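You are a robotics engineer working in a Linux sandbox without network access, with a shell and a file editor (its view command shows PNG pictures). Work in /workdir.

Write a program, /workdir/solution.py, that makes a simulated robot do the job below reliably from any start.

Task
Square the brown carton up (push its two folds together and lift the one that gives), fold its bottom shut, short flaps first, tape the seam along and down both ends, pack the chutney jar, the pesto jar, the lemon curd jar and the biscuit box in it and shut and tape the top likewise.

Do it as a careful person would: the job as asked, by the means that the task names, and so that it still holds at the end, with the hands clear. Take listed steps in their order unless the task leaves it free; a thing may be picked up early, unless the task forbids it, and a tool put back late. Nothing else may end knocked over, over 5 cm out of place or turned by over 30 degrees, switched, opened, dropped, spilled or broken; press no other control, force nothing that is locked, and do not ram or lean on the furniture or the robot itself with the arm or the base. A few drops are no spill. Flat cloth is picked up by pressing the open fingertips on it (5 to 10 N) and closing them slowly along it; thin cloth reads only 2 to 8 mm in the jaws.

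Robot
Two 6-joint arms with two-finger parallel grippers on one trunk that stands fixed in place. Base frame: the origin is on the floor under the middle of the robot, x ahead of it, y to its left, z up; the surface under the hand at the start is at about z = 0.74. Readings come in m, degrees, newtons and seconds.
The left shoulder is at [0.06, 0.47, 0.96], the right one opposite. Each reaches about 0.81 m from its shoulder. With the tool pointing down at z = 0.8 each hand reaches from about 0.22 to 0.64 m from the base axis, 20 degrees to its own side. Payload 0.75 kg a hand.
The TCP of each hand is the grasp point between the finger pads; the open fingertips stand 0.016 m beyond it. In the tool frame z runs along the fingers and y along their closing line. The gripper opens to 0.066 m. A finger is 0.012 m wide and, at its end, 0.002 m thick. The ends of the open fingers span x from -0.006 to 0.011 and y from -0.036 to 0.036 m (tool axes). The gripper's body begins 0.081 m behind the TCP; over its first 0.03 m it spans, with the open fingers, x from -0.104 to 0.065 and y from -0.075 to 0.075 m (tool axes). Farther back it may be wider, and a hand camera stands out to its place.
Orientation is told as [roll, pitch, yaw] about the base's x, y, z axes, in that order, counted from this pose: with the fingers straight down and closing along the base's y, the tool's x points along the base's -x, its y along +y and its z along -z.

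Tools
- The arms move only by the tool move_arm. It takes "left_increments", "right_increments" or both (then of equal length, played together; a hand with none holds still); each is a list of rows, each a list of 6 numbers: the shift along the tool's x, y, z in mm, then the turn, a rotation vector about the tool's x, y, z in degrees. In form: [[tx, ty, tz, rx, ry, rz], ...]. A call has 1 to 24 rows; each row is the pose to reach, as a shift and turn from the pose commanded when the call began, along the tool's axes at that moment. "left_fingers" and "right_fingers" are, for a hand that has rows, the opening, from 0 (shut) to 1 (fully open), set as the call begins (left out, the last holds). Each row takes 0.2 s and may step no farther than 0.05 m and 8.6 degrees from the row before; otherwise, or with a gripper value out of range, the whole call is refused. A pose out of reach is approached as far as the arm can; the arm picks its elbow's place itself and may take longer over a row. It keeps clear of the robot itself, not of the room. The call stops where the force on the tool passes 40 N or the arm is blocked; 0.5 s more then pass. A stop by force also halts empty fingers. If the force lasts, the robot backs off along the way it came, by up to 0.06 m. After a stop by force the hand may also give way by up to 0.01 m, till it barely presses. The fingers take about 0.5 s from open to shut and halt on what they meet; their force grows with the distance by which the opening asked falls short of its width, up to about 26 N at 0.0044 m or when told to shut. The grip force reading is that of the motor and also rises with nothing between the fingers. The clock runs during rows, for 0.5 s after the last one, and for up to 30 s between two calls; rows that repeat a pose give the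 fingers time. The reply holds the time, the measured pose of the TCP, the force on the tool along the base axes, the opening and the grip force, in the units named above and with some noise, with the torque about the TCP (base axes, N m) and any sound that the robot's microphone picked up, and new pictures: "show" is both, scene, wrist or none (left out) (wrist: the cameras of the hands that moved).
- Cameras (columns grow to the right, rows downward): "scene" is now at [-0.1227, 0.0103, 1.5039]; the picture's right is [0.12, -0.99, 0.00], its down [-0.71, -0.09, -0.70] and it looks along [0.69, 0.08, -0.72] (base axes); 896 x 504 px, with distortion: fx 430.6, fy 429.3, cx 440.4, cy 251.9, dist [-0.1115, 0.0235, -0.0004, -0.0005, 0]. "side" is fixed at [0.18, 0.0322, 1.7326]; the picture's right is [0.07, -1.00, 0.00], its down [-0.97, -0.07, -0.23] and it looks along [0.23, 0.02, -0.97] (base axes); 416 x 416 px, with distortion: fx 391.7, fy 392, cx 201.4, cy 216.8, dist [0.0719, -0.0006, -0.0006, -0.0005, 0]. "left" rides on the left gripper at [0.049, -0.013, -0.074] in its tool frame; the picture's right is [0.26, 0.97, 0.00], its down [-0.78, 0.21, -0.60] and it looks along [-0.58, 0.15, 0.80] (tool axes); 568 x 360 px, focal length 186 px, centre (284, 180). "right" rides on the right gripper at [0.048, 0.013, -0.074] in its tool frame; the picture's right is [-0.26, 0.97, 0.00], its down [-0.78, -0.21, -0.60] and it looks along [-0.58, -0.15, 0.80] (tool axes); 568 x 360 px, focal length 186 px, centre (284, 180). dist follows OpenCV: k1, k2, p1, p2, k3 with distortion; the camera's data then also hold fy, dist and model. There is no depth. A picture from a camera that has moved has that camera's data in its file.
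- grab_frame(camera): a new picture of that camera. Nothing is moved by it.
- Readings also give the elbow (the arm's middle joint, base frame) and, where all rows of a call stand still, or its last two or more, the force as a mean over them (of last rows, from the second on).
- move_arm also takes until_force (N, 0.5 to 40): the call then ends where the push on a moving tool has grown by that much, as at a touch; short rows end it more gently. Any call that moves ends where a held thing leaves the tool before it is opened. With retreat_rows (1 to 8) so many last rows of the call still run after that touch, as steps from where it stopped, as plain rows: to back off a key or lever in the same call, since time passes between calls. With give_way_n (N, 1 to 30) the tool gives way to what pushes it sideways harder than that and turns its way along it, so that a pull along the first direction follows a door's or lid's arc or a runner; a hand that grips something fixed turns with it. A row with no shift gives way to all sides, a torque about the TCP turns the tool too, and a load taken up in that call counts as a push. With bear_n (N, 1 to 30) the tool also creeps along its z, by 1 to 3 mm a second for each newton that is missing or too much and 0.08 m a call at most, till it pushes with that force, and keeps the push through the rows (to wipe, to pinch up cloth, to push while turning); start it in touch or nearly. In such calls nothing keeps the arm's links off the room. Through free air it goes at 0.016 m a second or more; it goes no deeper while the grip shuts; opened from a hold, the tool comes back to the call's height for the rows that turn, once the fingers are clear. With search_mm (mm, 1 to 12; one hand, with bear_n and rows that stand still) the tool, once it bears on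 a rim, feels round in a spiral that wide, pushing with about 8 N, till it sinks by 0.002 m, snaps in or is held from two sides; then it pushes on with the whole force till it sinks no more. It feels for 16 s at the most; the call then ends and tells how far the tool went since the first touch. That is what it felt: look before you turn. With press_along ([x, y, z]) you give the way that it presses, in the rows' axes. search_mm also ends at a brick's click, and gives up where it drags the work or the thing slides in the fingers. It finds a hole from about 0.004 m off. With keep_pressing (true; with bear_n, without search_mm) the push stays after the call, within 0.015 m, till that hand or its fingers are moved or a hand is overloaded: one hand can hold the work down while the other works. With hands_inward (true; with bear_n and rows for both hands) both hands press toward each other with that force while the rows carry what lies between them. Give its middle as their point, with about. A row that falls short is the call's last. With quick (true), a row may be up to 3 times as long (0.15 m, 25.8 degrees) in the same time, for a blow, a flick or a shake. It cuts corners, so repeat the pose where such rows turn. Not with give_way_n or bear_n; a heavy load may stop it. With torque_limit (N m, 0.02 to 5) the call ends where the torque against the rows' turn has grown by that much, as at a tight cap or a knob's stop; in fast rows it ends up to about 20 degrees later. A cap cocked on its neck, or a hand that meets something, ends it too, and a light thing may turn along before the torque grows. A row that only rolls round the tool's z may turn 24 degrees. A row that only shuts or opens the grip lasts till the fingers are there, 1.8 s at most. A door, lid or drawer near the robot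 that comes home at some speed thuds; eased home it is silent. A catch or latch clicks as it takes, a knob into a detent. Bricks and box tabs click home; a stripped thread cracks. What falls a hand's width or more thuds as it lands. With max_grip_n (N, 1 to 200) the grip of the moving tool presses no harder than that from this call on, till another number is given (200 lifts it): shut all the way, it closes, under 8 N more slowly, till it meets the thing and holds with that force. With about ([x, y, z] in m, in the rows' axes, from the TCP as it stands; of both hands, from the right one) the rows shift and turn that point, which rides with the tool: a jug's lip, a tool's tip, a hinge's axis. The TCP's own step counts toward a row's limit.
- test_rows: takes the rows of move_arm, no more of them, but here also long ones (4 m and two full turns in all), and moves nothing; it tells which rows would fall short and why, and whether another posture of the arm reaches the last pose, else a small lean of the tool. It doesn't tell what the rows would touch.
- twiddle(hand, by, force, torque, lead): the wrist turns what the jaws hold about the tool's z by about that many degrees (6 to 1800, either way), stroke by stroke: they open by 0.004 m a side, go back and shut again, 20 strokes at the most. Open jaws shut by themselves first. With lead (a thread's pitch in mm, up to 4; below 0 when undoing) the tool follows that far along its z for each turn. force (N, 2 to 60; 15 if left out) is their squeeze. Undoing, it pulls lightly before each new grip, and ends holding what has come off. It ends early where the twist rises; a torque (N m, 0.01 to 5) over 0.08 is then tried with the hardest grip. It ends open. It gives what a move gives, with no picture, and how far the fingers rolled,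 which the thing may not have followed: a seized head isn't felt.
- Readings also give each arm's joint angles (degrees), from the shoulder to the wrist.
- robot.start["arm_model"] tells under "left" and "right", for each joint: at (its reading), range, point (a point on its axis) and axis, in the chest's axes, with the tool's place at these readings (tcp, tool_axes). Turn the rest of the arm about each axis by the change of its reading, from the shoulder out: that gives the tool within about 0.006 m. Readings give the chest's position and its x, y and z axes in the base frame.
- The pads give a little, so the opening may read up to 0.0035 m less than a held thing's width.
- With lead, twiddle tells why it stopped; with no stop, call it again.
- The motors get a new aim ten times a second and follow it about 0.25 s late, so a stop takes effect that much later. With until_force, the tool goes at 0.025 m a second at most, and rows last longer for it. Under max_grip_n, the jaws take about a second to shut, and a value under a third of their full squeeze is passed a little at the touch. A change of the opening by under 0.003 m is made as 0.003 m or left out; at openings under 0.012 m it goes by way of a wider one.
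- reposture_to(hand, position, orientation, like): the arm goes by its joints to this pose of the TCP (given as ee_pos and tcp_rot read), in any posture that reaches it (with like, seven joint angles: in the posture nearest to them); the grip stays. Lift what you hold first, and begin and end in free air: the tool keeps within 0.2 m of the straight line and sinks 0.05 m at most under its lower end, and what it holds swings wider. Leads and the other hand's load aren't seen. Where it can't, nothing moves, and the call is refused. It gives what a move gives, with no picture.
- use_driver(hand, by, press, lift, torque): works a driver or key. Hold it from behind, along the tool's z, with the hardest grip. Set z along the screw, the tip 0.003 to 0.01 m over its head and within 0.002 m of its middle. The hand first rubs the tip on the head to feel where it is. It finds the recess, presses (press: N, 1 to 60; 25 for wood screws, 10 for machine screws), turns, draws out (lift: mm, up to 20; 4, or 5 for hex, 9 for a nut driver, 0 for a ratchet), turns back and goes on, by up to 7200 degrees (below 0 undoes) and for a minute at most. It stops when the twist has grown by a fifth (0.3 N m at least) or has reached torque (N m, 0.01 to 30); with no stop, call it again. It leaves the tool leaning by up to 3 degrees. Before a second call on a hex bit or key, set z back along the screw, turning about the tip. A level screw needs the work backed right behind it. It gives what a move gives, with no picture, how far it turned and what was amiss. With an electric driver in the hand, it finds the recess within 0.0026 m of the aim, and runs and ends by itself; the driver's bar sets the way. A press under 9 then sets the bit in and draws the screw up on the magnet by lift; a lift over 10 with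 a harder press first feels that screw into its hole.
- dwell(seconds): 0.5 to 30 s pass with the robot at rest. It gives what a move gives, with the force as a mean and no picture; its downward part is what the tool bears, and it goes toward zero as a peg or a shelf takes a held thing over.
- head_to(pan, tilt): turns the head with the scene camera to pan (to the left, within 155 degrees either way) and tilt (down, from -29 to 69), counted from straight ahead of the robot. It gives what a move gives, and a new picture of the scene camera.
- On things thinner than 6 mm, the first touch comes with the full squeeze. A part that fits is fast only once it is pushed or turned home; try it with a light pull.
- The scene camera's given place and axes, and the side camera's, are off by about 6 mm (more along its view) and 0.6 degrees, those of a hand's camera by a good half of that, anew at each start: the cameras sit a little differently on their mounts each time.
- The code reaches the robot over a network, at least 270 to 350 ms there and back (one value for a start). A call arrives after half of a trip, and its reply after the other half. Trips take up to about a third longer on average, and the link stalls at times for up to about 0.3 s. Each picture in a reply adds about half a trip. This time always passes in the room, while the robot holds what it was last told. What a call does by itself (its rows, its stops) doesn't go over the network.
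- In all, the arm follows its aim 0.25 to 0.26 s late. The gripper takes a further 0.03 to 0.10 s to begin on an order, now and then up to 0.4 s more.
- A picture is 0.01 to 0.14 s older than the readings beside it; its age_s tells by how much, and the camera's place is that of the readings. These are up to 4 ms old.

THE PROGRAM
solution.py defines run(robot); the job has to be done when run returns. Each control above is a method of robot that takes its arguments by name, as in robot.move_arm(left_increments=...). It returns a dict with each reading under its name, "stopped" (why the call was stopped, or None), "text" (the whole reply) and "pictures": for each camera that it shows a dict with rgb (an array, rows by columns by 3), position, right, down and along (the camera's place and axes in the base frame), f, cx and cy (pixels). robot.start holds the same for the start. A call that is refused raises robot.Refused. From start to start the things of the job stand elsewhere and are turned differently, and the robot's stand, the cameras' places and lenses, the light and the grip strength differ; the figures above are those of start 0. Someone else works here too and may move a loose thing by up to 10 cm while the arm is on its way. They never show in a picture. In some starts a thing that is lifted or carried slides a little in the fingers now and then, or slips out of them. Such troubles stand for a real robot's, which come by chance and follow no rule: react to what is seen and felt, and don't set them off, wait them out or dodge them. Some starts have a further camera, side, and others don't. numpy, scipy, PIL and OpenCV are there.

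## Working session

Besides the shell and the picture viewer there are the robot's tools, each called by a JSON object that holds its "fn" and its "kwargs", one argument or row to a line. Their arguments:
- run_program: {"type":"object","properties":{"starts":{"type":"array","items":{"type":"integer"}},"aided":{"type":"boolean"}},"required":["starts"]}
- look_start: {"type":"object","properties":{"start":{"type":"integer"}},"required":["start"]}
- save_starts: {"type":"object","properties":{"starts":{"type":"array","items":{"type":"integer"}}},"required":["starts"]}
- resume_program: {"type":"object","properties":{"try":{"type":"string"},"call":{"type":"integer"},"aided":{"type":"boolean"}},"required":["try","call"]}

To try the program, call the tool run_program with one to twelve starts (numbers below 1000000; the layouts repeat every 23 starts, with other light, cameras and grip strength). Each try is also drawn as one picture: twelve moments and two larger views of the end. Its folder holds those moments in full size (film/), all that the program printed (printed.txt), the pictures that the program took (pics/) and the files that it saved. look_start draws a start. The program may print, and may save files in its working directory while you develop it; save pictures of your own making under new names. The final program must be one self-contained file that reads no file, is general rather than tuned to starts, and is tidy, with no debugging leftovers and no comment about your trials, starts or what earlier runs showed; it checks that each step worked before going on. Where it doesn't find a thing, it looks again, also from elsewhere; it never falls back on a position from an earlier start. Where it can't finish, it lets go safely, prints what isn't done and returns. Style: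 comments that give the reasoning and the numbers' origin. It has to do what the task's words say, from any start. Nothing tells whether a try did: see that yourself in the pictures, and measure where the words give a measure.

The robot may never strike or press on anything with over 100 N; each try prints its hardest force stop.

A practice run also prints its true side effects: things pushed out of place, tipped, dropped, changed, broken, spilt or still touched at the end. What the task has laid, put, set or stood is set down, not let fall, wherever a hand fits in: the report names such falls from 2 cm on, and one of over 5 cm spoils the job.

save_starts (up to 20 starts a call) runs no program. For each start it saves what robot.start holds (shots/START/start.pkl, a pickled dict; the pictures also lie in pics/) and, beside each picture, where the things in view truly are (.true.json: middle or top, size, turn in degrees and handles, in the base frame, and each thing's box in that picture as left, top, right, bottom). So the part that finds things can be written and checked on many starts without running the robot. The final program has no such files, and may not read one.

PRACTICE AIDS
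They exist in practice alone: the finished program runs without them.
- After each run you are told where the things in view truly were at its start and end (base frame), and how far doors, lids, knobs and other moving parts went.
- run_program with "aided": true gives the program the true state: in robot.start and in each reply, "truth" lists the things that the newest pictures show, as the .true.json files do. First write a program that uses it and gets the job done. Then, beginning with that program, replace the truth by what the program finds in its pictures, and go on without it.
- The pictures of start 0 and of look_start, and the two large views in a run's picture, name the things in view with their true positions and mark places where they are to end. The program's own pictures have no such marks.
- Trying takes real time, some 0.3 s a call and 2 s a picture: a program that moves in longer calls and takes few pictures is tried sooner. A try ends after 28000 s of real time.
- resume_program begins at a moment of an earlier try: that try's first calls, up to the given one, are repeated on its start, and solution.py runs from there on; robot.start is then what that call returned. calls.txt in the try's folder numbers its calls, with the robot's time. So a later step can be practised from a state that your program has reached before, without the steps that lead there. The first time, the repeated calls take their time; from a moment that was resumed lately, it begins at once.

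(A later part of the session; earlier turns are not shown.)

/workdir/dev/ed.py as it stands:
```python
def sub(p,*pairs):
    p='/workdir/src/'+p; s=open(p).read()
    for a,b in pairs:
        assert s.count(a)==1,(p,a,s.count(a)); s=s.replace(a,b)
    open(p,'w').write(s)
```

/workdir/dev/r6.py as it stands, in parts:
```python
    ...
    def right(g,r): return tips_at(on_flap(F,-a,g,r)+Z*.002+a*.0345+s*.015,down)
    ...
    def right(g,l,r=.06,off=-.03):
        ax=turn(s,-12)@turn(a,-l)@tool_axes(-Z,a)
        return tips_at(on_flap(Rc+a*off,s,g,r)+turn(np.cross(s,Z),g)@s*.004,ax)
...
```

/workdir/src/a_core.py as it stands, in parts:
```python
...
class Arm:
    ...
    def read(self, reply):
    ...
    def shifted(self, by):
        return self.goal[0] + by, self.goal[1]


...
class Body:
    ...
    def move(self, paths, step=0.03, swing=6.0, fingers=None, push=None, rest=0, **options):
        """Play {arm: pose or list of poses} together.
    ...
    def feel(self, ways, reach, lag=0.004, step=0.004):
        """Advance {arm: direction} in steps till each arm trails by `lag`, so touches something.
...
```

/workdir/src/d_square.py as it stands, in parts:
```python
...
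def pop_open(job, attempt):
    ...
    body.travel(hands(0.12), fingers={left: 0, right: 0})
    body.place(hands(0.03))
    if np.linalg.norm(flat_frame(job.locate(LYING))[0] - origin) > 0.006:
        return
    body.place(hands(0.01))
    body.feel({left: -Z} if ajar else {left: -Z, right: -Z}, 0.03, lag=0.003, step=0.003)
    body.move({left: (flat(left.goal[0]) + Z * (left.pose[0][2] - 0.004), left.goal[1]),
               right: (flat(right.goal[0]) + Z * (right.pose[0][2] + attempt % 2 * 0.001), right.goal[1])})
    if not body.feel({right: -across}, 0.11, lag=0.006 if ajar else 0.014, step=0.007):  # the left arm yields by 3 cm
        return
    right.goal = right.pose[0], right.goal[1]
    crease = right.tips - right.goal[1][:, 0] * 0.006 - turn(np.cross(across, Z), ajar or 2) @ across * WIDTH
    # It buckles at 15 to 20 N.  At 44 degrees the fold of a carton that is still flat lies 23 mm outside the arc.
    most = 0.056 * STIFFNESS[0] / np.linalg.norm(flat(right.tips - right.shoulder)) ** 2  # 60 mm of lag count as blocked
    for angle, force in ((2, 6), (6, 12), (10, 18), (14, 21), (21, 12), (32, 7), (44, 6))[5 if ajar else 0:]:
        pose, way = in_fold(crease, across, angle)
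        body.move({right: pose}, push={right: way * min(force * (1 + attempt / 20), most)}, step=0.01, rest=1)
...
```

```bash
cd /workdir && python3 - <<'E'
exec(open('/workdir/dev/ed.py').read())
sub('d_square.py',('''    if not body.feel({right: -across}, 0.11,''','''    if right.force[2] > 5:  # still pressed on the table, the leaning fingertips would dig in
        body.move({right: right.shifted(Z * 0.0005)})
    if not body.feel({right: -across}, 0.11,'''))
E
cat src/f_tape.py; ./TR 135_start163 305 326
```

```text
# ----------------------------------------------------------------------------
# Taping.  Lifted by the front of its handle, the gun swings nose down between the pads till the handle's tail
# rests against the gripper, after 46 to 54 degrees.  That is its seat.
# ----------------------------------------------------------------------------
SEAT = 49.0
HANDLE = 0.022  # its thickness, as the jaws read it


def seated(seat):
    """The held gun in the tool's frame: its axes (nose, left, the roller's axle) and the middle of its roller."""
    axes = turn(Y, -seat) @ np.diag([1.0, -1.0, -1.0])
    return axes, axes @ vec(0.202, -0.033, 0.011)


def holds_gun(arm):
    return HANDLE - 0.004 < arm.gap < 0.04  # askew, it reads more


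def gun_grasp(arm, gun, lift=0.0):
    """The hand on the lying gun's handle, or on the way up from it, on which the roller stays put.

    The hand leans a little to keep the wrist bent, and turns off the handle's line where the wrist's range ends.
    """
    point, nose = flat(gun.front) - gun.nose * 0.03, gun.nose
    for skew in sorted(range(-14, 15), key=abs):
        way = turn(Z, skew) @ nose
        axes = tool_axes(leaning(way, 8)[:, 2], way)
        low, high = (arm.plain((point + Z * (TABLE + z), axes)) for z in (0.026, 0.25))
        if min(room(low - arm.offsets), room(high - arm.offsets)) > 3.5 and low[5] * high[5] > 0:
            return point + nose * np.interp(lift, (0.03, 0.12), (0, 0.04)) + Z * (TABLE + 0.026 + lift), axes
    raise Failed("the right hand cannot reach the tape gun")


def take_gun(job):
    body = job.body
    left, right = body.arms
    seam, push = left.goal, left.push
    for _ in range(4):
        body.travel({right: ASIDE}, fingers={right: 1})
        job.seek_gun()
        body.travel({right: (gun_grasp(right, job.gun)[0] + Z * 0.17, gun_grasp(right, job.gun)[1])})
        found = find_gun(job.eyes.look("right"), job.gun.front, 0.2)
        if found is None or found.side != 1 or np.linalg.norm(flat(found.front - job.gun.front)) > 0.025:
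            continue
        job.gun = found
        point, axes = gun_grasp(right, found)
        body.travel({right: (point + Z * 0.05, axes)})
        body.place({right: (point, axes)}, step=0.012)
        body.grip({right: 0}, max_grip_n=11)  # in a hard grip it would not swing
        if holds_gun(right):
            job.gun_home = job.gun_home or found
            right.load = 2.0, seated(SEAT)[1] / 2
            try:
                body.move({right: [gun_grasp(right, found, lift) for lift in (0.06, 0.12, 0.22)]}, step=0.012, rest=3)
            except Stopped:  # the gun has slipped out, and the stop has taken the left hand's push off the seam
                body.reposture(left, left.posture((seam[0] + Z * 0.012, seam[1])))
                body.move({left: seam}, push={left: push}, step=0.004)
            body.grip({right: 0}, max_grip_n=200)
            if holds_gun(right):
                right.nose = seated(SEAT)[1]
                return
        right.load = 0.0, Z
        body.grip({right: 1}, max_grip_n=200)
        body.move({right: (flat(right.goal[0]) + Z * 0.95, right.goal[1])})
    raise Failed("the right hand does not get hold of the tape gun")


def return_gun(job):
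    body, right = job.body, job.body.right
    q = right.posture(gun_grasp(right, job.gun_home, 0.22))
    body.travel({right: vec(q[0], *right.goal_joints[1:])})  # the gun stands out by 0.2 m: it turns far from the carton
    body.travel({right: q}, rest=2)
    right.nose, right.load = Z * TIP, (0.0, Z)
    body.move({right: [gun_grasp(right, job.gun_home, lift) for lift in (0.12, 0.06, 0.002)]}, step=0.01)
    body.grip({right: 1})
    job.gun, job.gun_home = job.gun_home, None
    body.move({right: right.shifted(Z * 0.15)})
    body.travel({right: PARKED})


def on_handle(point, nose, camera, pitch, roll=0):
    """The hand across the gun's handle, camera toward the nose (1) or the tail (-1), leaning toward the nose by `pitch`."""
    return point, turn(nose, roll) @ tool_axes(leaning(nose, pitch)[:, 2], nose * camera)


def bring_gun_home(job):
    """Take the fallen gun near its tail, from where it hangs straight down, and lay it in its place with the roll up."""
    body, right = job.body, job.body.right
    (front, nose, side), home = job.gun, job.gun_home
    behind, length = 0.09, 0.28  # from the grip to the handle's front, and to 2 cm beyond the nose

    def arc(front, nose, angle, stretch):
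        """The grip's place with the gun raised by this angle.  Its nose is always drawn: pushed, it would jam."""
        cosine, sine = heading(angle)[:2]
        return flat(front) + nose * (stretch * length * (1 - cosine) - behind) + Z * (TABLE + 0.024 + length * sine)

    def rising(angle, camera, pitch, roll):
        stretch = np.clip(((GUN_SIDE - front) @ nose + behind) / length, -0.3, 0.6)
        return on_handle(arc(front, nose, angle, stretch), nose, camera, pitch * (1 - angle / 90), roll * (1 - angle / 90))

    def wrist_room(*poses):
        return min(room(right.plain(pose)) for pose in poses) * 0.003

    obstacles, face = gun_posts(*job.gun), side or 1
    grasp = max(itertools.product((-face, face), range(-40, 41, 10), range(-24, 25, 12)), key=lambda grasp: min(
        0.02, leeway(right, rising(0, *grasp), obstacles, job.carton), wrist_room(rising(90, *grasp)))
        - (abs(grasp[1]) + abs(grasp[2])) * 1e-5)
    point, axes = rising(0, *grasp)
    body.travel({right: (point + Z * 0.12, axes)}, fingers={right: 1})
    body.move({right: (point + Z * 0.05, axes)})
    body.place({right: (point, axes)}, step=0.012)
    body.grip({right: 0}, max_grip_n=11)
    try:
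        if not holds_gun(right):
            return
        body.move({right: [rising(angle, *grasp) for angle in range(15, 91, 15)]}, step=0.015)
        # The face that was up now looks the way that the nose did.  The gun is drawn down well within reach and
        # then slid into place; the wrist's range may ask for a skew.
        ways = [[on_handle(arc(home.front - way * max(0, home.front[0] - 0.46) * (angle > 2), way, angle, 1.1), way,
                           grasp[0] * face, min(angle * 0.8, 40)) for angle in range(82, 0, -10)]
                for way in (turn(Z, skew) @ home.nose for skew in (0, -7, 7, -14, 14))]
        way = max(ways, key=lambda poses: min(0.015, wrist_room(*poses)))
        body.travel({right: (way[-2][0] + Z * (length - 0.04), way[-1][1])}, rest=3)
        body.grip({right: 0}, max_grip_n=200)  # now the nose goes along as the hand leans
        body.move({right: way}, step=0.012)
        if not side:  # on edge, it topples from 26 degrees on
            body.move({right: (way[-1][0] + Z * 0.025, turn(home.nose, 50) @ way[-1][1])})
    finally:
        body.grip({right: 1}, max_grip_n=200)
        body.move({right: [backed(right.goal, 0.05), (flat(right.goal[0]) + Z * max(0.97, right.goal[0][2]), right.goal[1])]})


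def view_gun(job):
    """See from above how the gun lies.  All of it shows only where it lies across the hand camera's picture."""
    body, right = job.body, job.body.right
    body.travel({right: ASIDE}, fingers={right: 1})
    spot = job.seek("tape gun", lambda view: find_red(view, GUN_SIDE, 0.4), right, GUN_SIDE)
    out = flat(spot - right.shoulder)
    over = flat(right.shoulder) + unit(out) * min(np.linalg.norm(out), 0.54) + Z * 0.98  # farther out, the hand would lean
    for swing in (90, 30, -30, -90):
        back = turn(Z, swing) @ -unit(out)
        body.travel({right: tips_at(over + back * 0.02, tool_axes(-Z, back))})
        found = find_gun(job.eyes.look("right"), spot, 0.3)
        if found and abs(found.nose @ back) < 0.65:
            return found
    raise Failed("the fallen tape gun does not look as it should")


def recover_gun(job):
    """After the gun has slipped out of the hand: put it back where it was."""
    for _ in range(4):
        job.gun, home = view_gun(job), job.gun_home
        if job.gun.side == 1 and np.linalg.norm(job.gun.front - home.front) < 0.035 and job.gun.nose @ home.nose > 0.95:
            job.gun_home = None
            return job.body.travel({job.body.right: PARKED})
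        bring_gun_home(job)
    raise Failed("the fallen tape gun is not back in its place")


def roller_at(carton, seat, along, height, slope, roll=0.0):
    """The hand's pose that has the roller's middle `along` the seam and `height` over the shut flaps.

    The handle stands `slope` degrees up from the way of travel; `roll` turns the gun about the seam.
    """
    a, s = carton.along, carton.side
    gun, roller = seated(seat)
    nose = -turn(s, -slope) @ a
    axes = turn(a, roll) @ np.column_stack([nose, np.cross(s, nose), s]) @ gun.T
    return carton.lid + a * along + Z * height - axes @ roller, axes


def find_seat(job, seat):
    """See where the held gun's tape is, from a guess of the seat: a degree of swing moves it by 3 mm.

    The tape is a band 48 mm wide, with a log ratio of red to blue of 0.9 and more where card has 0.7.  Seen
    aslant, it seems 4 to 8 mm farther right than it is.  That is left in, as the gun can only swing to the right.
    """
    point, axes = job.body.right.pose
    gun, roller = seated(seat)
    nose, left, axle = (axes @ gun).T
    colours = job.eyes.look().strip(point + axes @ roller - left * 0.01 - nose * 0.012, -nose, axle, 0.025)
    tint = np.clip(np.median(colours[..., 0] - colours[..., 2], 0), 0.3, 0.9)
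    band = np.correlate(tint, np.repeat((-1 / 16, 0, 1 / 45, 0, -1 / 16), (8, 4, 45, 4, 8)), "valid")
    if band.max() < 0.35 or band.argmax() in (0, len(band) - 1):
        return None
    return seat - (band.argmax() - len(band) // 2) / 3.2


def lay_tape(job):
    """Lay the tape up the far wall, along the seam and down the near wall, and cut it there.

    The roller (12 mm radius) touches a wall 115 mm from the middle.  The gun lays tape only while its handle
    is within 110 degrees of the way of travel and the roller presses with some 5 N; it is heard to rip off
    the roll.
    """
    body = job.body
    left, right = body.arms
    carton = squared(job.locate(HELD, guess=job.carton.but(upper=90)))
    a, s = carton.along, carton.side
    point, axes = roller_at(carton, SEAT, -0.145, 0.02, 112, -14)
    body.travel({right: (point + s * 0.13, axes)}, rest=2)
    seat = find_seat(job, SEAT)
    if seat is None:
        raise Failed("the tape gun does not sit in the hand as it should")
    right.nose = seated(seat)[1]

    def roll(*stages, push=None, step=0.005):
        body.move({right: [roller_at(carton, seat, *stage) for stage in stages]}, step=step, swing=3,
                  push=None if push is None else {right: push})

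    def level():
        return (right.pose[0] + right.pose[1] @ right.nose - carton.lid)[2]

    # On the far wall a steady push pries the jaws open, so the tape is dabbed on, with the handle as flat as
    # the arm allows: with the wrist more than 0.52 m out, a weak shoulder no longer lifts the gun.  For each
    # millimetre that a dab pries them open, the roller sinks by 12 mm and the gun swings back by 0.9 degrees.
    for slope in range(136, 110, -2):
        pose = roller_at(carton, seat, -0.13, -0.02, slope, -14)
        if right.span(pose) < 0.57 and np.linalg.norm(flat(backed(pose, HAND)[0] - right.shoulder)) < 0.52:
            break
    roll((-0.14, -0.038, slope, -14), step=0.02)
    body.place({right: roller_at(carton, seat, -0.13, -0.038, slope, -14)})
    pries = {6: 0, 8: 0.0003, 9: 0.0007}  # by the dab's force
    for height in (-0.038, -0.021, -0.002)[job.passes % 3:]:  # the farther it has swung, the weaker the hold
        for force, pry in pries.items():
            roll((-0.128, height + 12 * pry, slope, -14), push=0 * Z, step=0.01)
            body.heard.clear()
            roll((-0.112, height + 12 * pry, slope, -14), push=a * force, step=0.03)
            pries[force], seat = max(pry, right.gap - HANDLE), seat - 900 * max(0, right.gap - HANDLE)
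            if body.heard:
                break
    roll((-0.125, 0.002, slope, -14), push=0 * Z)
    roll((-0.118, 0.025, slope - 12, -14), (-0.085, 0.024, 84))  # pressed down sooner, it catches on the edge
    seat = find_seat(job, seat) or seat
    body.place({right: roller_at(carton, seat, -0.085, 0.024, 84)})
    # Pressed down too hard, the hand gives sideways and the gun swings: so the height is found by touch.
    body.feel({right: -Z}, 0.027, lag=0.0015, step=0.003)
    for _ in range(4):
        low = level() - 0.004
        roll((-0.085, low, 84), push=-Z * 4)
        if level() > low + 0.002:
            break
    else:
        raise Failed("the roller does not meet the carton")
    body.heard.clear()
    roll((-0.005, low, 100))
    if "rip" not in body.heard:
        raise Failed("the tape does not take")

    # Half taped, the flaps stay shut: the left hand leaves the seam and holds the carton by its left edge.
    body.move({left: [left.shifted(Z * 0.03 + a * 0.01), left.shifted(Z * 0.05 + a * 0.05 - s * 0.08),
                      left.shifted(Z * 0.05 + a * 0.05 - s * 0.16)]}, push={left: 0 * Z}, step=0.015)
    point, axes = tips_at(on_flap(carton, LEFT, 90, 0.021, 0.002) - a * 0.035, leaning(turn(Z, 16) @ s, 48))
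    body.travel({left: (point + Z * 0.04 - s * 0.05, axes)})
    body.place({left: (point + Z * 0.02, axes)})
    body.move({left: (point, axes)}, push={left: -Z * 8}, step=0.006)

    carton = carton.but(centre=carton.centre - s * 0.007 * (job.passes % 2))  # after a miss, allow for more swing
    job.passes += 1
    roll((0.03, low, 85), (0.06, 0.008, 65), (0.095, 0.008, 47))
    roll((0.13, 0.010, 33), push=-Z)
    # The pressed roller hangs a centimetre and more below its goal.  On the low, upright carton the gripper is
    # rolled up to clear the robot's platform down to a depth of 36 mm.  On the high one it is rolled down, to
    # spare the shoulder, and where the jaws have proved weak the handle is flatter, which shortens the push's lever.
    deepest, slope, lean = (0.036, 16, 8) if carton.lower.min() > 45 else (0.04, max(9, 18 - 7000 * pries[8]), -8)
    roll((0.135, 0.0, slope, lean), push=0 * Z)
    for depth in np.arange(0.002, 0.04, 0.005):
        roll((0.111, -depth, slope, lean), push=-a * 5)
        if level() < 0.003 - deepest or right.lag[2] < -0.001:
            break
    roll((0.113, -depth - 0.008, 21, lean))
    roll((0.115, -depth - 0.008, 55))  # the blade meets the tape at about 48 degrees
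    roll((0.145, -depth, 52), (0.145, 0.06, 60), push=0 * Z, step=0.01)
    body.move({right: right.shifted(s * 0.2 + Z * 0.05)})
    body.move({left: [left.shifted(Z * 0.03), left.shifted(Z * 0.1 - s * 0.08)]}, push={left: 0 * Z}, step=0.012)
    body.travel({left: PARKED})


def taped(view, start, along, across, length):
    """Whether tape lies on every 20 mm of a line: 8 to 18 mm from it, the colour is not that of 30 to 42 mm."""
    colours = view.strip(start, along, across, length)
    cells = colours.reshape(-1, 20, *colours.shape[1:])[:, 6:14].mean(1)
    aside = abs(np.arange(cells.shape[1]) - cells.shape[1] // 2)
    change = cells[:, (aside >= 8) & (aside <= 18)].mean(1) - cells[:, (aside >= 30) & (aside <= 42)].mean(1)
    return np.linalg.norm(change, axis=1).min() > 0.07


def check_tape(job):
    """Whether tape runs along the whole seam and 40 mm down either end.  The far one takes the hand's camera."""
    body, right = job.body, job.body.right
    carton = squared(job.locate(TAPED, guess=job.carton.but(upper=90)))
    a, s = carton.along, carton.side
    near, far = (carton.lid + a * (LENGTH / 2 + BOARD) * sign for sign in (1, -1))
    scene = job.eyes.look()
    back = unit(s * 0.5 - a)
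    body.travel({right: tips_at(far + back * 0.11 + Z * 0.05, leaning(-back, -15))}, fingers={right: 1})
    hand = job.eyes.look("right")
    body.travel({right: PARKED})
    return taped(scene, far + a * BOARD, a, s, LENGTH) and taped(scene, near, -Z, s, 0.04) and taped(hand, far, -Z, s, 0.04)


def seal(job):
    """Fold the upper end shut and tape it, or do what is left of that after a mishap."""
    if job.gun_home:
        recover_gun(job)
    carton = job.locate(STANDING)
    if carton.lower.min() < 45:
        if carton.upper[RIGHT] < 25 and (abs(carton.corner - 90) > 15 or astray(carton, bottom_up(job)) > 0.035):
            square_up(job)
    elif carton.upper.max() < 10:
        draw_to(job, standing(job.free_place(0.34, -0.12, TAPING, 0.065, 0.03), TAPING, shut=True))
    if not (is_shut(job.carton) and check_tape(job)):
        for step in (fold_flaps, take_gun, lay_tape, return_gun):
            step(job)
        if not check_tape(job):
            raise Failed("the tape does not cover the seam and both ends")
    job.passes = 0

305 take_gun:1747 r(451 -494 943) lag(9 -9 -23) F(2 0 3)
306 take_gun:1747 r(461 -502 919) lag(-1 -1 2) F(1 0 3)
308 take_gun:1753 r(459 -509 801) lag(1 -1 -0) F(1 0 2)
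309 take_gun:1754 r(460 -510 750) lag(-0 0 0) F(2 1 2)
310 take_gun:1754 r(459 -511 749) lag(1 1 1) F(3 -1 1)
311 take_gun:1755 r(459 -510 749) lag(1 1 1) F(-0 0 -1)
312 take_gun:1755 r(459 -510 749) lag(1 1 1) F(0 1 -1) g22.2
313 take_gun:1760 r(501 -506 967) lag(-1 -0 3) F(1 -0 -8) g22.2
314 take_gun:1764 r(501 -507 968) lag(-1 0 2) F(6 -0 -3) g22.2
315 take_gun:1764 r(501 -507 968) lag(-1 0 2) F(3 -0 -5) g21.8
319 lay_tape:1907 r(420 -240 966) lag(-1 40 75) F(10 -1 -3) g21.8 T (371 -105 866) yaw 144 c88 u(90 90 90 90) | roller(-173 47 -3) read(-118 80 50) goal(-145 130 20) phi 130 150 113 tool(-4 -10 -83) seat 67.7 -8.7
321 lay_tape:1907 r(409 -299 929) lag(1 1 8) F(9 -2 -4) g21.8 T (371 -105 866) yaw 144 c88 u(90 90 90 90) | roller(-145 59 30) read(-144 135 13) goal(-145 130 20) phi 116 113 113 tool(-1 1 -78) seat 66.9 -9.7
324 let_go:2346 r(302 -448 1015) lag(0 1 3) F(-4 5 -8) g21.8
325 let_go:2350 l(316 -74 927) lag(0 1 -4) F(-2 3 3)
326 let_go:2353 l(293 -55 1006) lag(-0 -1 1) F(-0 -2 -3)
```

```bash
cd /workdir && cat src/c_room.py; sed -n 56,90p src/z_run.py; cat dev/hooks.py
```

```text
# ----------------------------------------------------------------------------
# What must not be touched, and the state of the job.
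# ----------------------------------------------------------------------------
PARKED = vec(40, -9, 96, 0, 93, 5)  # either arm's joints with the hand high on its own side
ASIDE = vec(0, -9, 96, 0, 93, 0)  # the same, out of the scene camera's way
GUN_SIDE = vec(0.48, -0.47, 0)  # the table before the right shoulder


def block(x, y, z):
    return np.array(list(itertools.product(*(np.linspace(a, b, int((b - a) / 0.025) + 2) for a, b in (x, y, z)))))


# The gripper in the tool's frame: rail, depth camera, hand camera, wrist, and the open fingers' backs.
GRIPPER = np.vstack([block((-0.023, 0.023), (-0.075, 0.075), (-0.111, -0.081)),
                     block((-0.104, -0.04), (-0.022, 0.022), (-0.13, -0.085)),
                     block((0.037, 0.065), (-0.026, 0.026), (-0.088, -0.06)),
                     block((-0.035, 0.035), (-0.035, 0.035), (-0.24, -0.111))])
FINGERS = np.array([(x * width, y * back, z) for z, width, back in ((0.014, 0.006, 0.036), (-0.01, 0.011, 0.047),
                                                                    (-0.03, 0.015, 0.056), (-0.055, 0.02, 0.065))
                    for x in (-1, 1) for y in (-1, 1)])


def posts(points, radius, top):
    """Obstacles are upright cylinders: x, y, radius and height of the top."""
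    return np.array([(*point[:2], radius, top) for point in points]).reshape(-1, 4)


NOTHING = posts([], 0, 0)


def gun_posts(front, nose, side):
    """The lying tape gun, from its handle's front end: handle, roll, and the arm that bears the roller."""
    left = np.cross(Z, nose) * side
    return np.vstack([posts(np.linspace(front, front - nose * 0.125, 7), 0.015, TABLE + 0.045),
                      posts([front + nose * 0.058 + left * 0.03], 0.053, TABLE + 0.06),
                      posts(np.linspace(front, front + nose * 0.155 - left * 0.03, 7), 0.02, TABLE + 0.06)])


def midline(points, half, count):
    middle = points.mean(0)
    way = np.linalg.svd(points - middle)[2][0]
    return np.linspace(middle - way * half, middle + way * half, count)


def distance(points, obstacles):
    """From the nearest of the points to the nearest obstacle."""
    beside = np.linalg.norm(points[:, None, :2] - obstacles[:, :2], axis=2) - obstacles[:, 2]
    return np.maximum(beside, points[:, 2:] - obstacles[:, 3]).min(initial=1)


def leeway(arm, pose, obstacles, carton=None):
    """How far (m) the hand at this pose is from trouble; below 0 it is in it.

    A degree to a joint's limit or to a nearly straight wrist counts as 3 mm.  The robot's own platform ends
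    at x = 0.2 and z = 0.82, and the robot refuses to bring a wrist within 0.12 m of its shoulder's axis.
    """
    found = arm.postures(pose)
    if not found or arm.span(pose) > REACH:
        return -1.0
    wrist = pose[0] - pose[1][:, 2] * HAND - arm.shoulder
    points = pose[0] + np.vstack([GRIPPER, FINGERS]) @ pose[1].T
    margins = [room(found[0]) * 0.003, (found[0][4] - 15) * 0.003, np.hypot(*wrist[:2]) - 0.12,
               np.maximum(points[:, 0] - 0.2, points[:, 2] - 0.82).min(), distance(points, obstacles)]
    if carton:
        middles, axes, halves = carton.boards()
        margins.append((abs(np.einsum("bij,nbj->nbi", axes, points[:, None] - middles)) - halves).max(2).min())
    return min(margins)


# How far the carton's freedoms are in doubt when it is looked for, in each of its states.
FLAT = changes(0.02, 0.003, 0.3, 5)
LYING = changes(0.02, 0.001, 0.5, 6, corner=12, upper=2, lower=2)
HANGING = changes(0.012, 0.005, 3, 3, corner=12, upper=3, lower=2)
STANDING = changes(0.015, 0.001, 0.5, 6, corner=8, upper=12, lower=2)
HELD = changes(0.008, 0.001, 0.5, 4, corner=3, upper=10, lower=1)
TAPED = changes(0.015, 0.001, 0.5, 6, corner=1, upper=2, lower=2)
WIDE = 20, 14, 10, 7, 5, 4, 3  # how many pixels off an edge is sought, round by round, after a rough guess


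class Job:
    """The robot, and what it has seen."""

    def __init__(self, robot):
        self.body = Body(robot)
        self.eyes = Eyes(self.body)
        self.carton = self.edge = self.tray = self.gun = None
        self.gun_home = None  # where the tape gun lay, till it is put back
        self.aloft = ()  # the arms that hold the carton off the table
        self.carried = None  # the thing to pack that is in the left hand
        self.packed = []
        self.passes = 0  # with the tape gun, over the seam that is in work

    def views(self, arm, spot):
        """Pictures to seek a thing in: the scene camera's, then a hand's from above round `spot`."""
        yield self.eyes.look()
        for swing in (0, -25, 25):
            out = turn(Z, swing) @ unit(flat(spot - arm.shoulder))
            self.body.travel({arm: tips_at(flat(spot) - out * 0.14 + Z * 0.97, leaning(out, 5))}, fingers={arm: 1})
            yield self.eyes.look(arm.name)

    def seek(self, name, finder, arm, spot):
        for view in self.views(arm, spot):
            found = finder(view)
            if found is not None:
                return found
        raise Failed(f"the {name} is nowhere to be seen")

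    def survey(self):
        """Look over the table with the arms aside."""
        self.body.travel(dict.fromkeys(self.body.arms, ASIDE))
        self.edge = find_table_edge(self.eyes.look())
        self.tray = self.seek("tray", find_tray, self.body.left, vec(0.5, 0.2, 0))
        self.seek_gun()

    def seek_gun(self):
        found = self.seek("tape gun", lambda view: find_gun(view, GUN_SIDE, 0.4), self.body.right, GUN_SIDE)
        self.gun = found._replace(side=1)  # only a look from above tells otherwise

    def obstacles(self):
        """The tray, the row of things down its middle, and the tape gun."""
        return np.vstack([posts(self.tray, 0.002, TABLE + 0.013), gun_posts(*self.gun),
                          posts(midline(self.tray, 0.14, 12), 0.03, TRAY_FLOOR + JAR[1])])

    def locate(self, doubt, *hands, guess=None):
        """Find the carton near where it should be; failing that, farther off, and then with all cameras."""
        guess = guess or self.carton
        views = [self.eyes.look(camera) for camera in ("scene", *(arm.name for arm in hands))]
        carton, shares = self.eyes.fit(guess, doubt, views)
        for more in ((), [arm for arm in self.body.arms if arm.offsets.any() and arm not in hands]):
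            if shares[0] < 0.75:
                views += [self.eyes.look(arm.name) for arm in more]
                other, others = self.eyes.fit(views[0].search(guess, 110, 50), doubt, views, WIDE)
                if others[0] > shares[0]:
                    carton, shares = other, others
        if shares[0] < 0.5:
            raise Failed("the carton does not look as it should")
        self.carton = carton
        return carton

    def relocate(self, *options):
        """After a mishap: of several (guess, doubt) as to how the carton is now, take what fits the picture best."""
        view = self.eyes.look()
        carton, shares = max((self.eyes.fit(start, doubt, [view], WIDE) for guess, doubt in options
                              for start in (guess, view.search(guess, 110, 50))), key=lambda fit: fit[1][0])
        if shares[0] < 0.6:
            raise Failed("the carton does not look as it should")
        self.carton = carton
        return carton

    def free_place(self, x, y, along, overhang, gap):
        """The place for the standing carton nearest to (x, y) that has its middle `overhang` behind the
        table's edge and keeps `gap` from the tray.
        """
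        place = vec(max(x, self.edge + overhang), y, TABLE)
        corners = np.array([along * i * 0.104 + np.cross(Z, along) * j * 0.079 for i, j in ((1, 1), (1, -1), (-1, -1), (-1, 1))])
        while distance(rim(place + corners), self.obstacles()) < gap and place[1] > -0.14:
            place -= Y * 0.005
        return place


# The seam's direction.  For taping, the right hand has to reach round both ends with the gun; for packing,
# the left hand has to reach down into the far corners.
TAPING, PACKING = heading(148), heading(160)

# Postures that look at the flat carton and between them move every joint widely: of some hundred such
# postures, the seven that leave the least doubt in the fingertips' place (0.8 mm).
VIEWPOINTS = {
    "left": ((43, 35, 85, 78, 55, -55), (43, 48, 42, 31, 88, -96), (81, 37, 70, -63, 69, -135), (79, 29, 96, -74, 55, -92),
             (77, 41, 60, -40, 76, 23), (76, 45, 44, -21, 86, 88), (32, 53, 51, 73, 81, 111)),
    "right": ((6, 34, 70, 53, 98, 117), (72, 47, 47, -28, 105, 54), (79, 19, 110, -68, 81, 14), (84, 34, 86, -56, 89, -108),
              (79, 37, 75, -54, 102, -144), (21, 36, 55, 28, 92, -160), (18, 22, 100, 55, 65, -20))}


def calibrate(job):
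    """Use the flat carton as a target to find the joints' offsets and how the three cameras are mounted.

    As read, the fingertips are up to 15 mm and 6 degrees off; afterwards they agree with the pictures to 1 or 2 mm.
    """
    body, eyes = job.body, job.eyes
    for _ in range(3):
        job.locate(FLAT)
        views = [eyes.look()]
        for arm in body.arms:
            for q in VIEWPOINTS[arm.name]:
                body.travel({arm: vec(*q)}, fingers={arm: 1}, rest=2)
                views.append(eyes.look(arm.name))
            body.travel({arm: PARKED})
        views.append(eyes.look())
        before = dict(eyes.errors)
        carton, shares = eyes.fit(lying(job.carton.wall(LEFT)[0], job.carton.along), changes(0.02, 0.0005, 0.1, 3), views,
                                  (36, 30, 20, 12, 8, 5, 4, 3, 3), learn=True)
        if min(shares[0], shares[-1]) > 0.7 and np.median(shares) > 0.7:
            job.carton = carton
            for arm in body.arms:
                arm.offsets = eyes.errors[arm.name][6:]
                body.reposture(arm, ASIDE)
            return
        eyes.errors = before  # the carton was moved meanwhile
    raise Failed("the cameras do not agree about the carton")


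def see_through(job, stage, name):
    """Do a stage, beginning it anew after a mishap.  Tells whether it is done."""
    mishaps = Failed, job.body.robot.Refused
    for attempt in range(TRIES):
        try:
            if attempt:
                look_again(job, stage)
            stage(job)
            return True
        except mishaps as mishap:
            print(f"While {name}: {mishap}.")
        for _ in range(TRIES):
            with contextlib.suppress(*mishaps):
                let_go(job)
                break
    return False


def run(robot):
    job = Job(robot)
    for index, (stage, name) in enumerate(STAGES):
        if not see_through(job, stage, name):
            print("Not done: " + ", ".join(name for _, name in STAGES[index:]) + ".")
            return
    print("The carton is packed, shut and taped.")

# ======================= development hooks =======================
import builtins,pickle,os,glob,sys,traceback,time as _time
np.set_printoptions(precision=4, suppress=True, linewidth=200)
_log=open('log.txt','a') if os.path.exists('.link') else None
def log(*a):
    builtins.print(*a,file=_log,flush=True) if _log else builtins.print(*a)
A=vec
def ii(v,k=1): return '('+' '.join('%.0f'%(x*k) for x in v)+')'
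def true_carton(T,top=False):
    g=lambda n:T.get('brown carton '+n)
    c=T['brown carton']; new=c.get('at',0)
    fresh=lambda n:g(n) is not None and g(n).get('at',0)>=new-3
    w=[n for n in('left wall','back wall','right wall') if fresh(n)] or ['left wall']
    up=unit(A(*g(w[0])['axis'])); corner=g(w[0])['now']; corner=180-corner if w[0]=='back wall' else corner
    for n,sg in(('back bottom',1),('front top',1),('back top',-1),('front bottom',-1)):
        if fresh(n+' flap'): a=A(*g(n+' flap')['axis'])*sg; break
    else: a=heading(c['yaw'])
    a=unit(a-(a@up)*up); ax=np.column_stack([a,np.cross(up,a),up])
    ang=lambda e:[(g(n+' '+e+' flap') or {}).get('now',0) for n in('right','left','back','front')]
    C=Carton(np.zeros(3),ax,corner,ang('bottom'),ang('top')); C.centre=A(*c['centre'])-C.wall(LEFT)[0]
    if top or (top is None and up[2]<-.5):
        C=Carton(C.centre,ax*(-1,1,-1),180-corner,C.lower[[1,0,2,3]],C.upper[[1,0,2,3]])
    return C
def cstr(C): return '%s yaw %.0f tilt %.0f c%.0f u%s'%(ii(C.centre,1000),bearing(C.along),np.degrees(np.arccos(min(1,abs(C.up[2])))),C.corner,ii(C.upper))+(' l'+ii(C.lower) if np.abs(C.lower).max()>4 and np.abs(C.lower-90).max()>4 else '')
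_Body=Body
class Body(_Body):
    def __init__(s,robot):
        _Body.__init__(s,robot); s.n=0; s.T={}; s.time=0; s.note(robot.start)
    def note(s,r):
        for t in r.get('truth') or []: s.T[t['name']]=dict(t,at=s.n)
        s.time=r.get('time_s',s.time)
        if r.get('stopped'): log('STOPPED',s.n,r['stopped'][:110],where())
        ex=[l for l in r['text'].split('\n') if l and not l.startswith(('left_','right_','chest','head pan','time_s','taken','left joints allow','right joints allow','stops so far','stopped in'))]
        if ex: log('  [%d]'%s.n,' | '.join(ex)[:200])
    def call(s,name,**k):
        r=_Body.call(s,name,**k); s.n+=1; s.note(r)
        if name=='move_arm': _trace.write('%d %s %s\n'%(s.n,where(),' '.join('%s%s lag%s F%s g%.1f q5 %.0f'%(a.name[0],ii(a.pose[0]+a.pose[1]@a.nose,1000),ii(a.lag,1000),ii(a.force),a.gap*1000,a.joints[4]) for a in s.arms if a.name+'_increments' in k))); _trace.flush()
        if name=='move_arm' and s.T and where().split(':')[0] in WATCH:
            w=where(); s.call('grab_frame',camera='scene'); o='      T '+cstr(true_carton(s.T,None)).replace('tilt 0 ','').split(' l(')[0] if 'brown carton' in s.T else ''
            if s.right.nose[0]>.05: o+=gun_truth(s)
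            _trace.write(o+'\n')
        return r
WATCH=()
def gun_truth(b):
    t=b.T.get('red tape gun'); R=b.right
    if not t or t['at']<b.n-1 or not t.get('handles'): return ' gun?'
    c=A(*t['centre']); h=A(*t['handles'][0]); Gm=R.pose[1]@GUN_AXES
    d0=Gm@unit(A(.093,.018,0)); d=unit(c-h); ax=np.cross(d0,d); Gt=turn(ax,np.degrees(np.arcsin(np.linalg.norm(ax))))@Gm
    r=c+Gt@A(.141,-.0505,0); C=true_carton(b.T,None); F=squared(C).axes; top=C.centre+Z*(HEIGHT/2+BOARD/2)
    r0=R.pose[0]+R.pose[1]@ROLLER; rg=R.goal[0]+R.goal[1]@ROLLER; phi=lambda G:np.degrees(np.arctan2(-G[2,0],-G[:,0]@F[:,0]))
    if not hasattr(b,'shift'): b.shift=b.job.carton.centre-C.centre
    r0=r0-b.shift; rg=rg-b.shift; dt=R.pose[1].T@d
    return ' | roller%s read%s goal%s phi %.0f %.0f %.0f tool%s seat %.1f %.1f'%(ii((r-top)@F,1000),ii((r0-top)@F,1000),ii((rg-top)@F,1000),phi(Gt),phi(Gm),phi(R.goal[1]@GUN_AXES),ii((r-r0)@R.pose[1]@GUN_AXES,1000),np.degrees(np.arctan2(dt[2],dt[0])),np.degrees(np.arcsin(dt[1])))
_trace=open('trace.txt' if _log else os.devnull,'a')
def where():
    f=sys._getframe(2)
    while f and f.f_code.co_name in('call','send','move','place','settle','grip','travel','feel','note','locate','look','fit','reposture','peek','roll','bend','push_short_flaps','push_flap'): f=f.f_back
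    return '%s:%d'%(f.f_code.co_name,f.f_lineno) if f else ''
_Eyes=Eyes
class Eyes(_Eyes):
    def look(s,camera='scene'):
        v=_Eyes.look(s,camera); v.n=s.body.n; return v
    def fit(s,carton,doubt,views,*a,**k):
        before=pickle.dumps((carton.__dict__,doubt,[(v.n,v.camera,v.joints) for v in views],s.errors,a,k))
        r=_Eyes.fit(s,carton,doubt,views,*a,**k); s.shares=r[1]; s.fits=getattr(s,'fits',0)+1
        with open('fits.pkl' if _log else os.devnull,'ab') as f: pickle.dump((s.body.n,before,s.body.T),f)
        return r
_Job=Job
class Job(_Job):
    def __init__(s,robot):
        _Job.__init__(s,robot); s.hist={}; s.body.job=s
    def locate(s,*a,**k):
        s.eyes.fits=0
        try: C=_Job.locate(s,*a,**k)
        except Failed: s.compare(None); raise
        s.body.__dict__.pop('shift',0); s.compare(C); return C
    def compare(s,C):
        b=s.body; o='#%d %s sh%s%s'%(b.n,where(),ii(s.eyes.shares,100),' x%d'%s.eyes.fits if s.eyes.fits>1 else '')
        if 'brown carton' in b.T:
            t=true_carton(b.T,None); o+=' T '+cstr(t)
            if C: o+=' | d%s r%s c%.0f u%s'%(ii(C.centre-t.centre,1000),ii(rotvec(C.axes@t.axes.T)),C.corner-t.corner,ii(C.upper-t.upper))
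        elif C: o+=' E '+cstr(C)
        log(o)
    def peek(s,tag=''):
        """the truth alone"""
        b=s.body
        if b.T: b.call('grab_frame',camera='scene')
        if 'brown carton' in b.T: log('#%d %s %s T %s'%(b.n,where(),tag,cstr(true_carton(b.T,None))))
    def mark(s,tag):
        b=s.body; own={k:(v.__dict__ if isinstance(v,_Carton) else [t.__dict__ for t in v] if k=='packed' else None if k=='carried' else () if k=='aloft' else tuple(v) if isinstance(v,Gun) else v) for k,v in s.__dict__.items() if k not in('body','eyes','hist')}
        s.hist[tag]=pickle.dumps(dict(n=b.n,T=b.T,own=own,errors=s.eyes.errors,left=b.left.__dict__,right=b.right.__dict__))
        if _log: pickle.dump(s.hist,open('hist.pkl','wb'))
        log('== %s call %d t %.0f'%(tag,b.n,b.time))
    def restore(s,run,tag):
        b=s.body; s.hist=pickle.load(open(glob.glob('/workdir/runs/%s/hist.pkl'%run)[0],'rb')); st=pickle.loads(s.hist[tag])
        b.n=st['n']; b.T=st['T']; s.eyes.errors=st['errors']; s.__dict__.update(st['own'])
        if s.carton: s.carton=Carton(*[s.carton[k] for k in('centre','axes','corner','upper','lower')])
        s.packed=[Thing(t['top'],t['way']) for t in s.packed]
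        s.gun,s.gun_home=[g and Gun(*(*g,1)[:3]) for g in(s.gun,s.gun_home)]
        for a in b.arms: a.__dict__.update(st[a.name])
_Carton=Carton
def dev(robot,steps,resume=None):
    """resume=(run, name of the step to begin with)"""
    job=Job(robot); names=[s.__name__ for s in steps]; names=[n+"'"*names[:i].count(n) for i,n in enumerate(names)]
    if resume: job.restore(*resume)
    try:
        for name,step in list(zip(names,steps))[names.index(resume[1]) if resume else 0:]:
            job.mark(name); step(job)
        job.mark('end'); job.peek('end')
    except Exception as e:
        log('FAILED',job.body.n,repr(e),*['%s:%d'%(f.name,f.lineno) for f in traceback.extract_tb(e.__traceback__)[1:]]); job.peek('failed')
    job.body.call('head_to',pan=150,tilt=-25)
    return job

_take_gun=take_gun
def take_gun(job):
    global GUN_AXES,ROLLER
    GUN_AXES,ROLLER=seated(SEAT); _take_gun(job); b=job.body
    if b.T:
        b.call('grab_frame',camera='right'); b.call('grab_frame',camera='scene'); log('#%d gun'%(b.n-1),gun_truth(b)[-40:],'gap %.1f'%(b.right.gap*1000))
GUN_AXES,ROLLER=seated(SEAT)
_find_seat=find_seat
def find_seat(job,seat):
    global GUN_AXES,ROLLER
    b=job.body; r=_find_seat(job,seat)
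    log('#%d seat %s dz %s'%(b.n,r and round(r,1),r and round((seat-r)*3.5)),gun_truth(b)[-40:] if b.T else '')
    if r: GUN_AXES,ROLLER=seated(r)
    return r
def taped(view,start,along,across,length,f=taped):
    c=view.strip(start,along,across,length); c=c.reshape(-1,20,141,3)[:,6:14].mean(1); a=abs(np.arange(141)-70)
    log('  tape #%d'%view.n,ii(np.linalg.norm(c[:,(a>=8)&(a<=18)].mean(1)-c[:,(a>=30)&(a<=42)].mean(1),axis=1),100)); return f(view,start,along,across,length)
```

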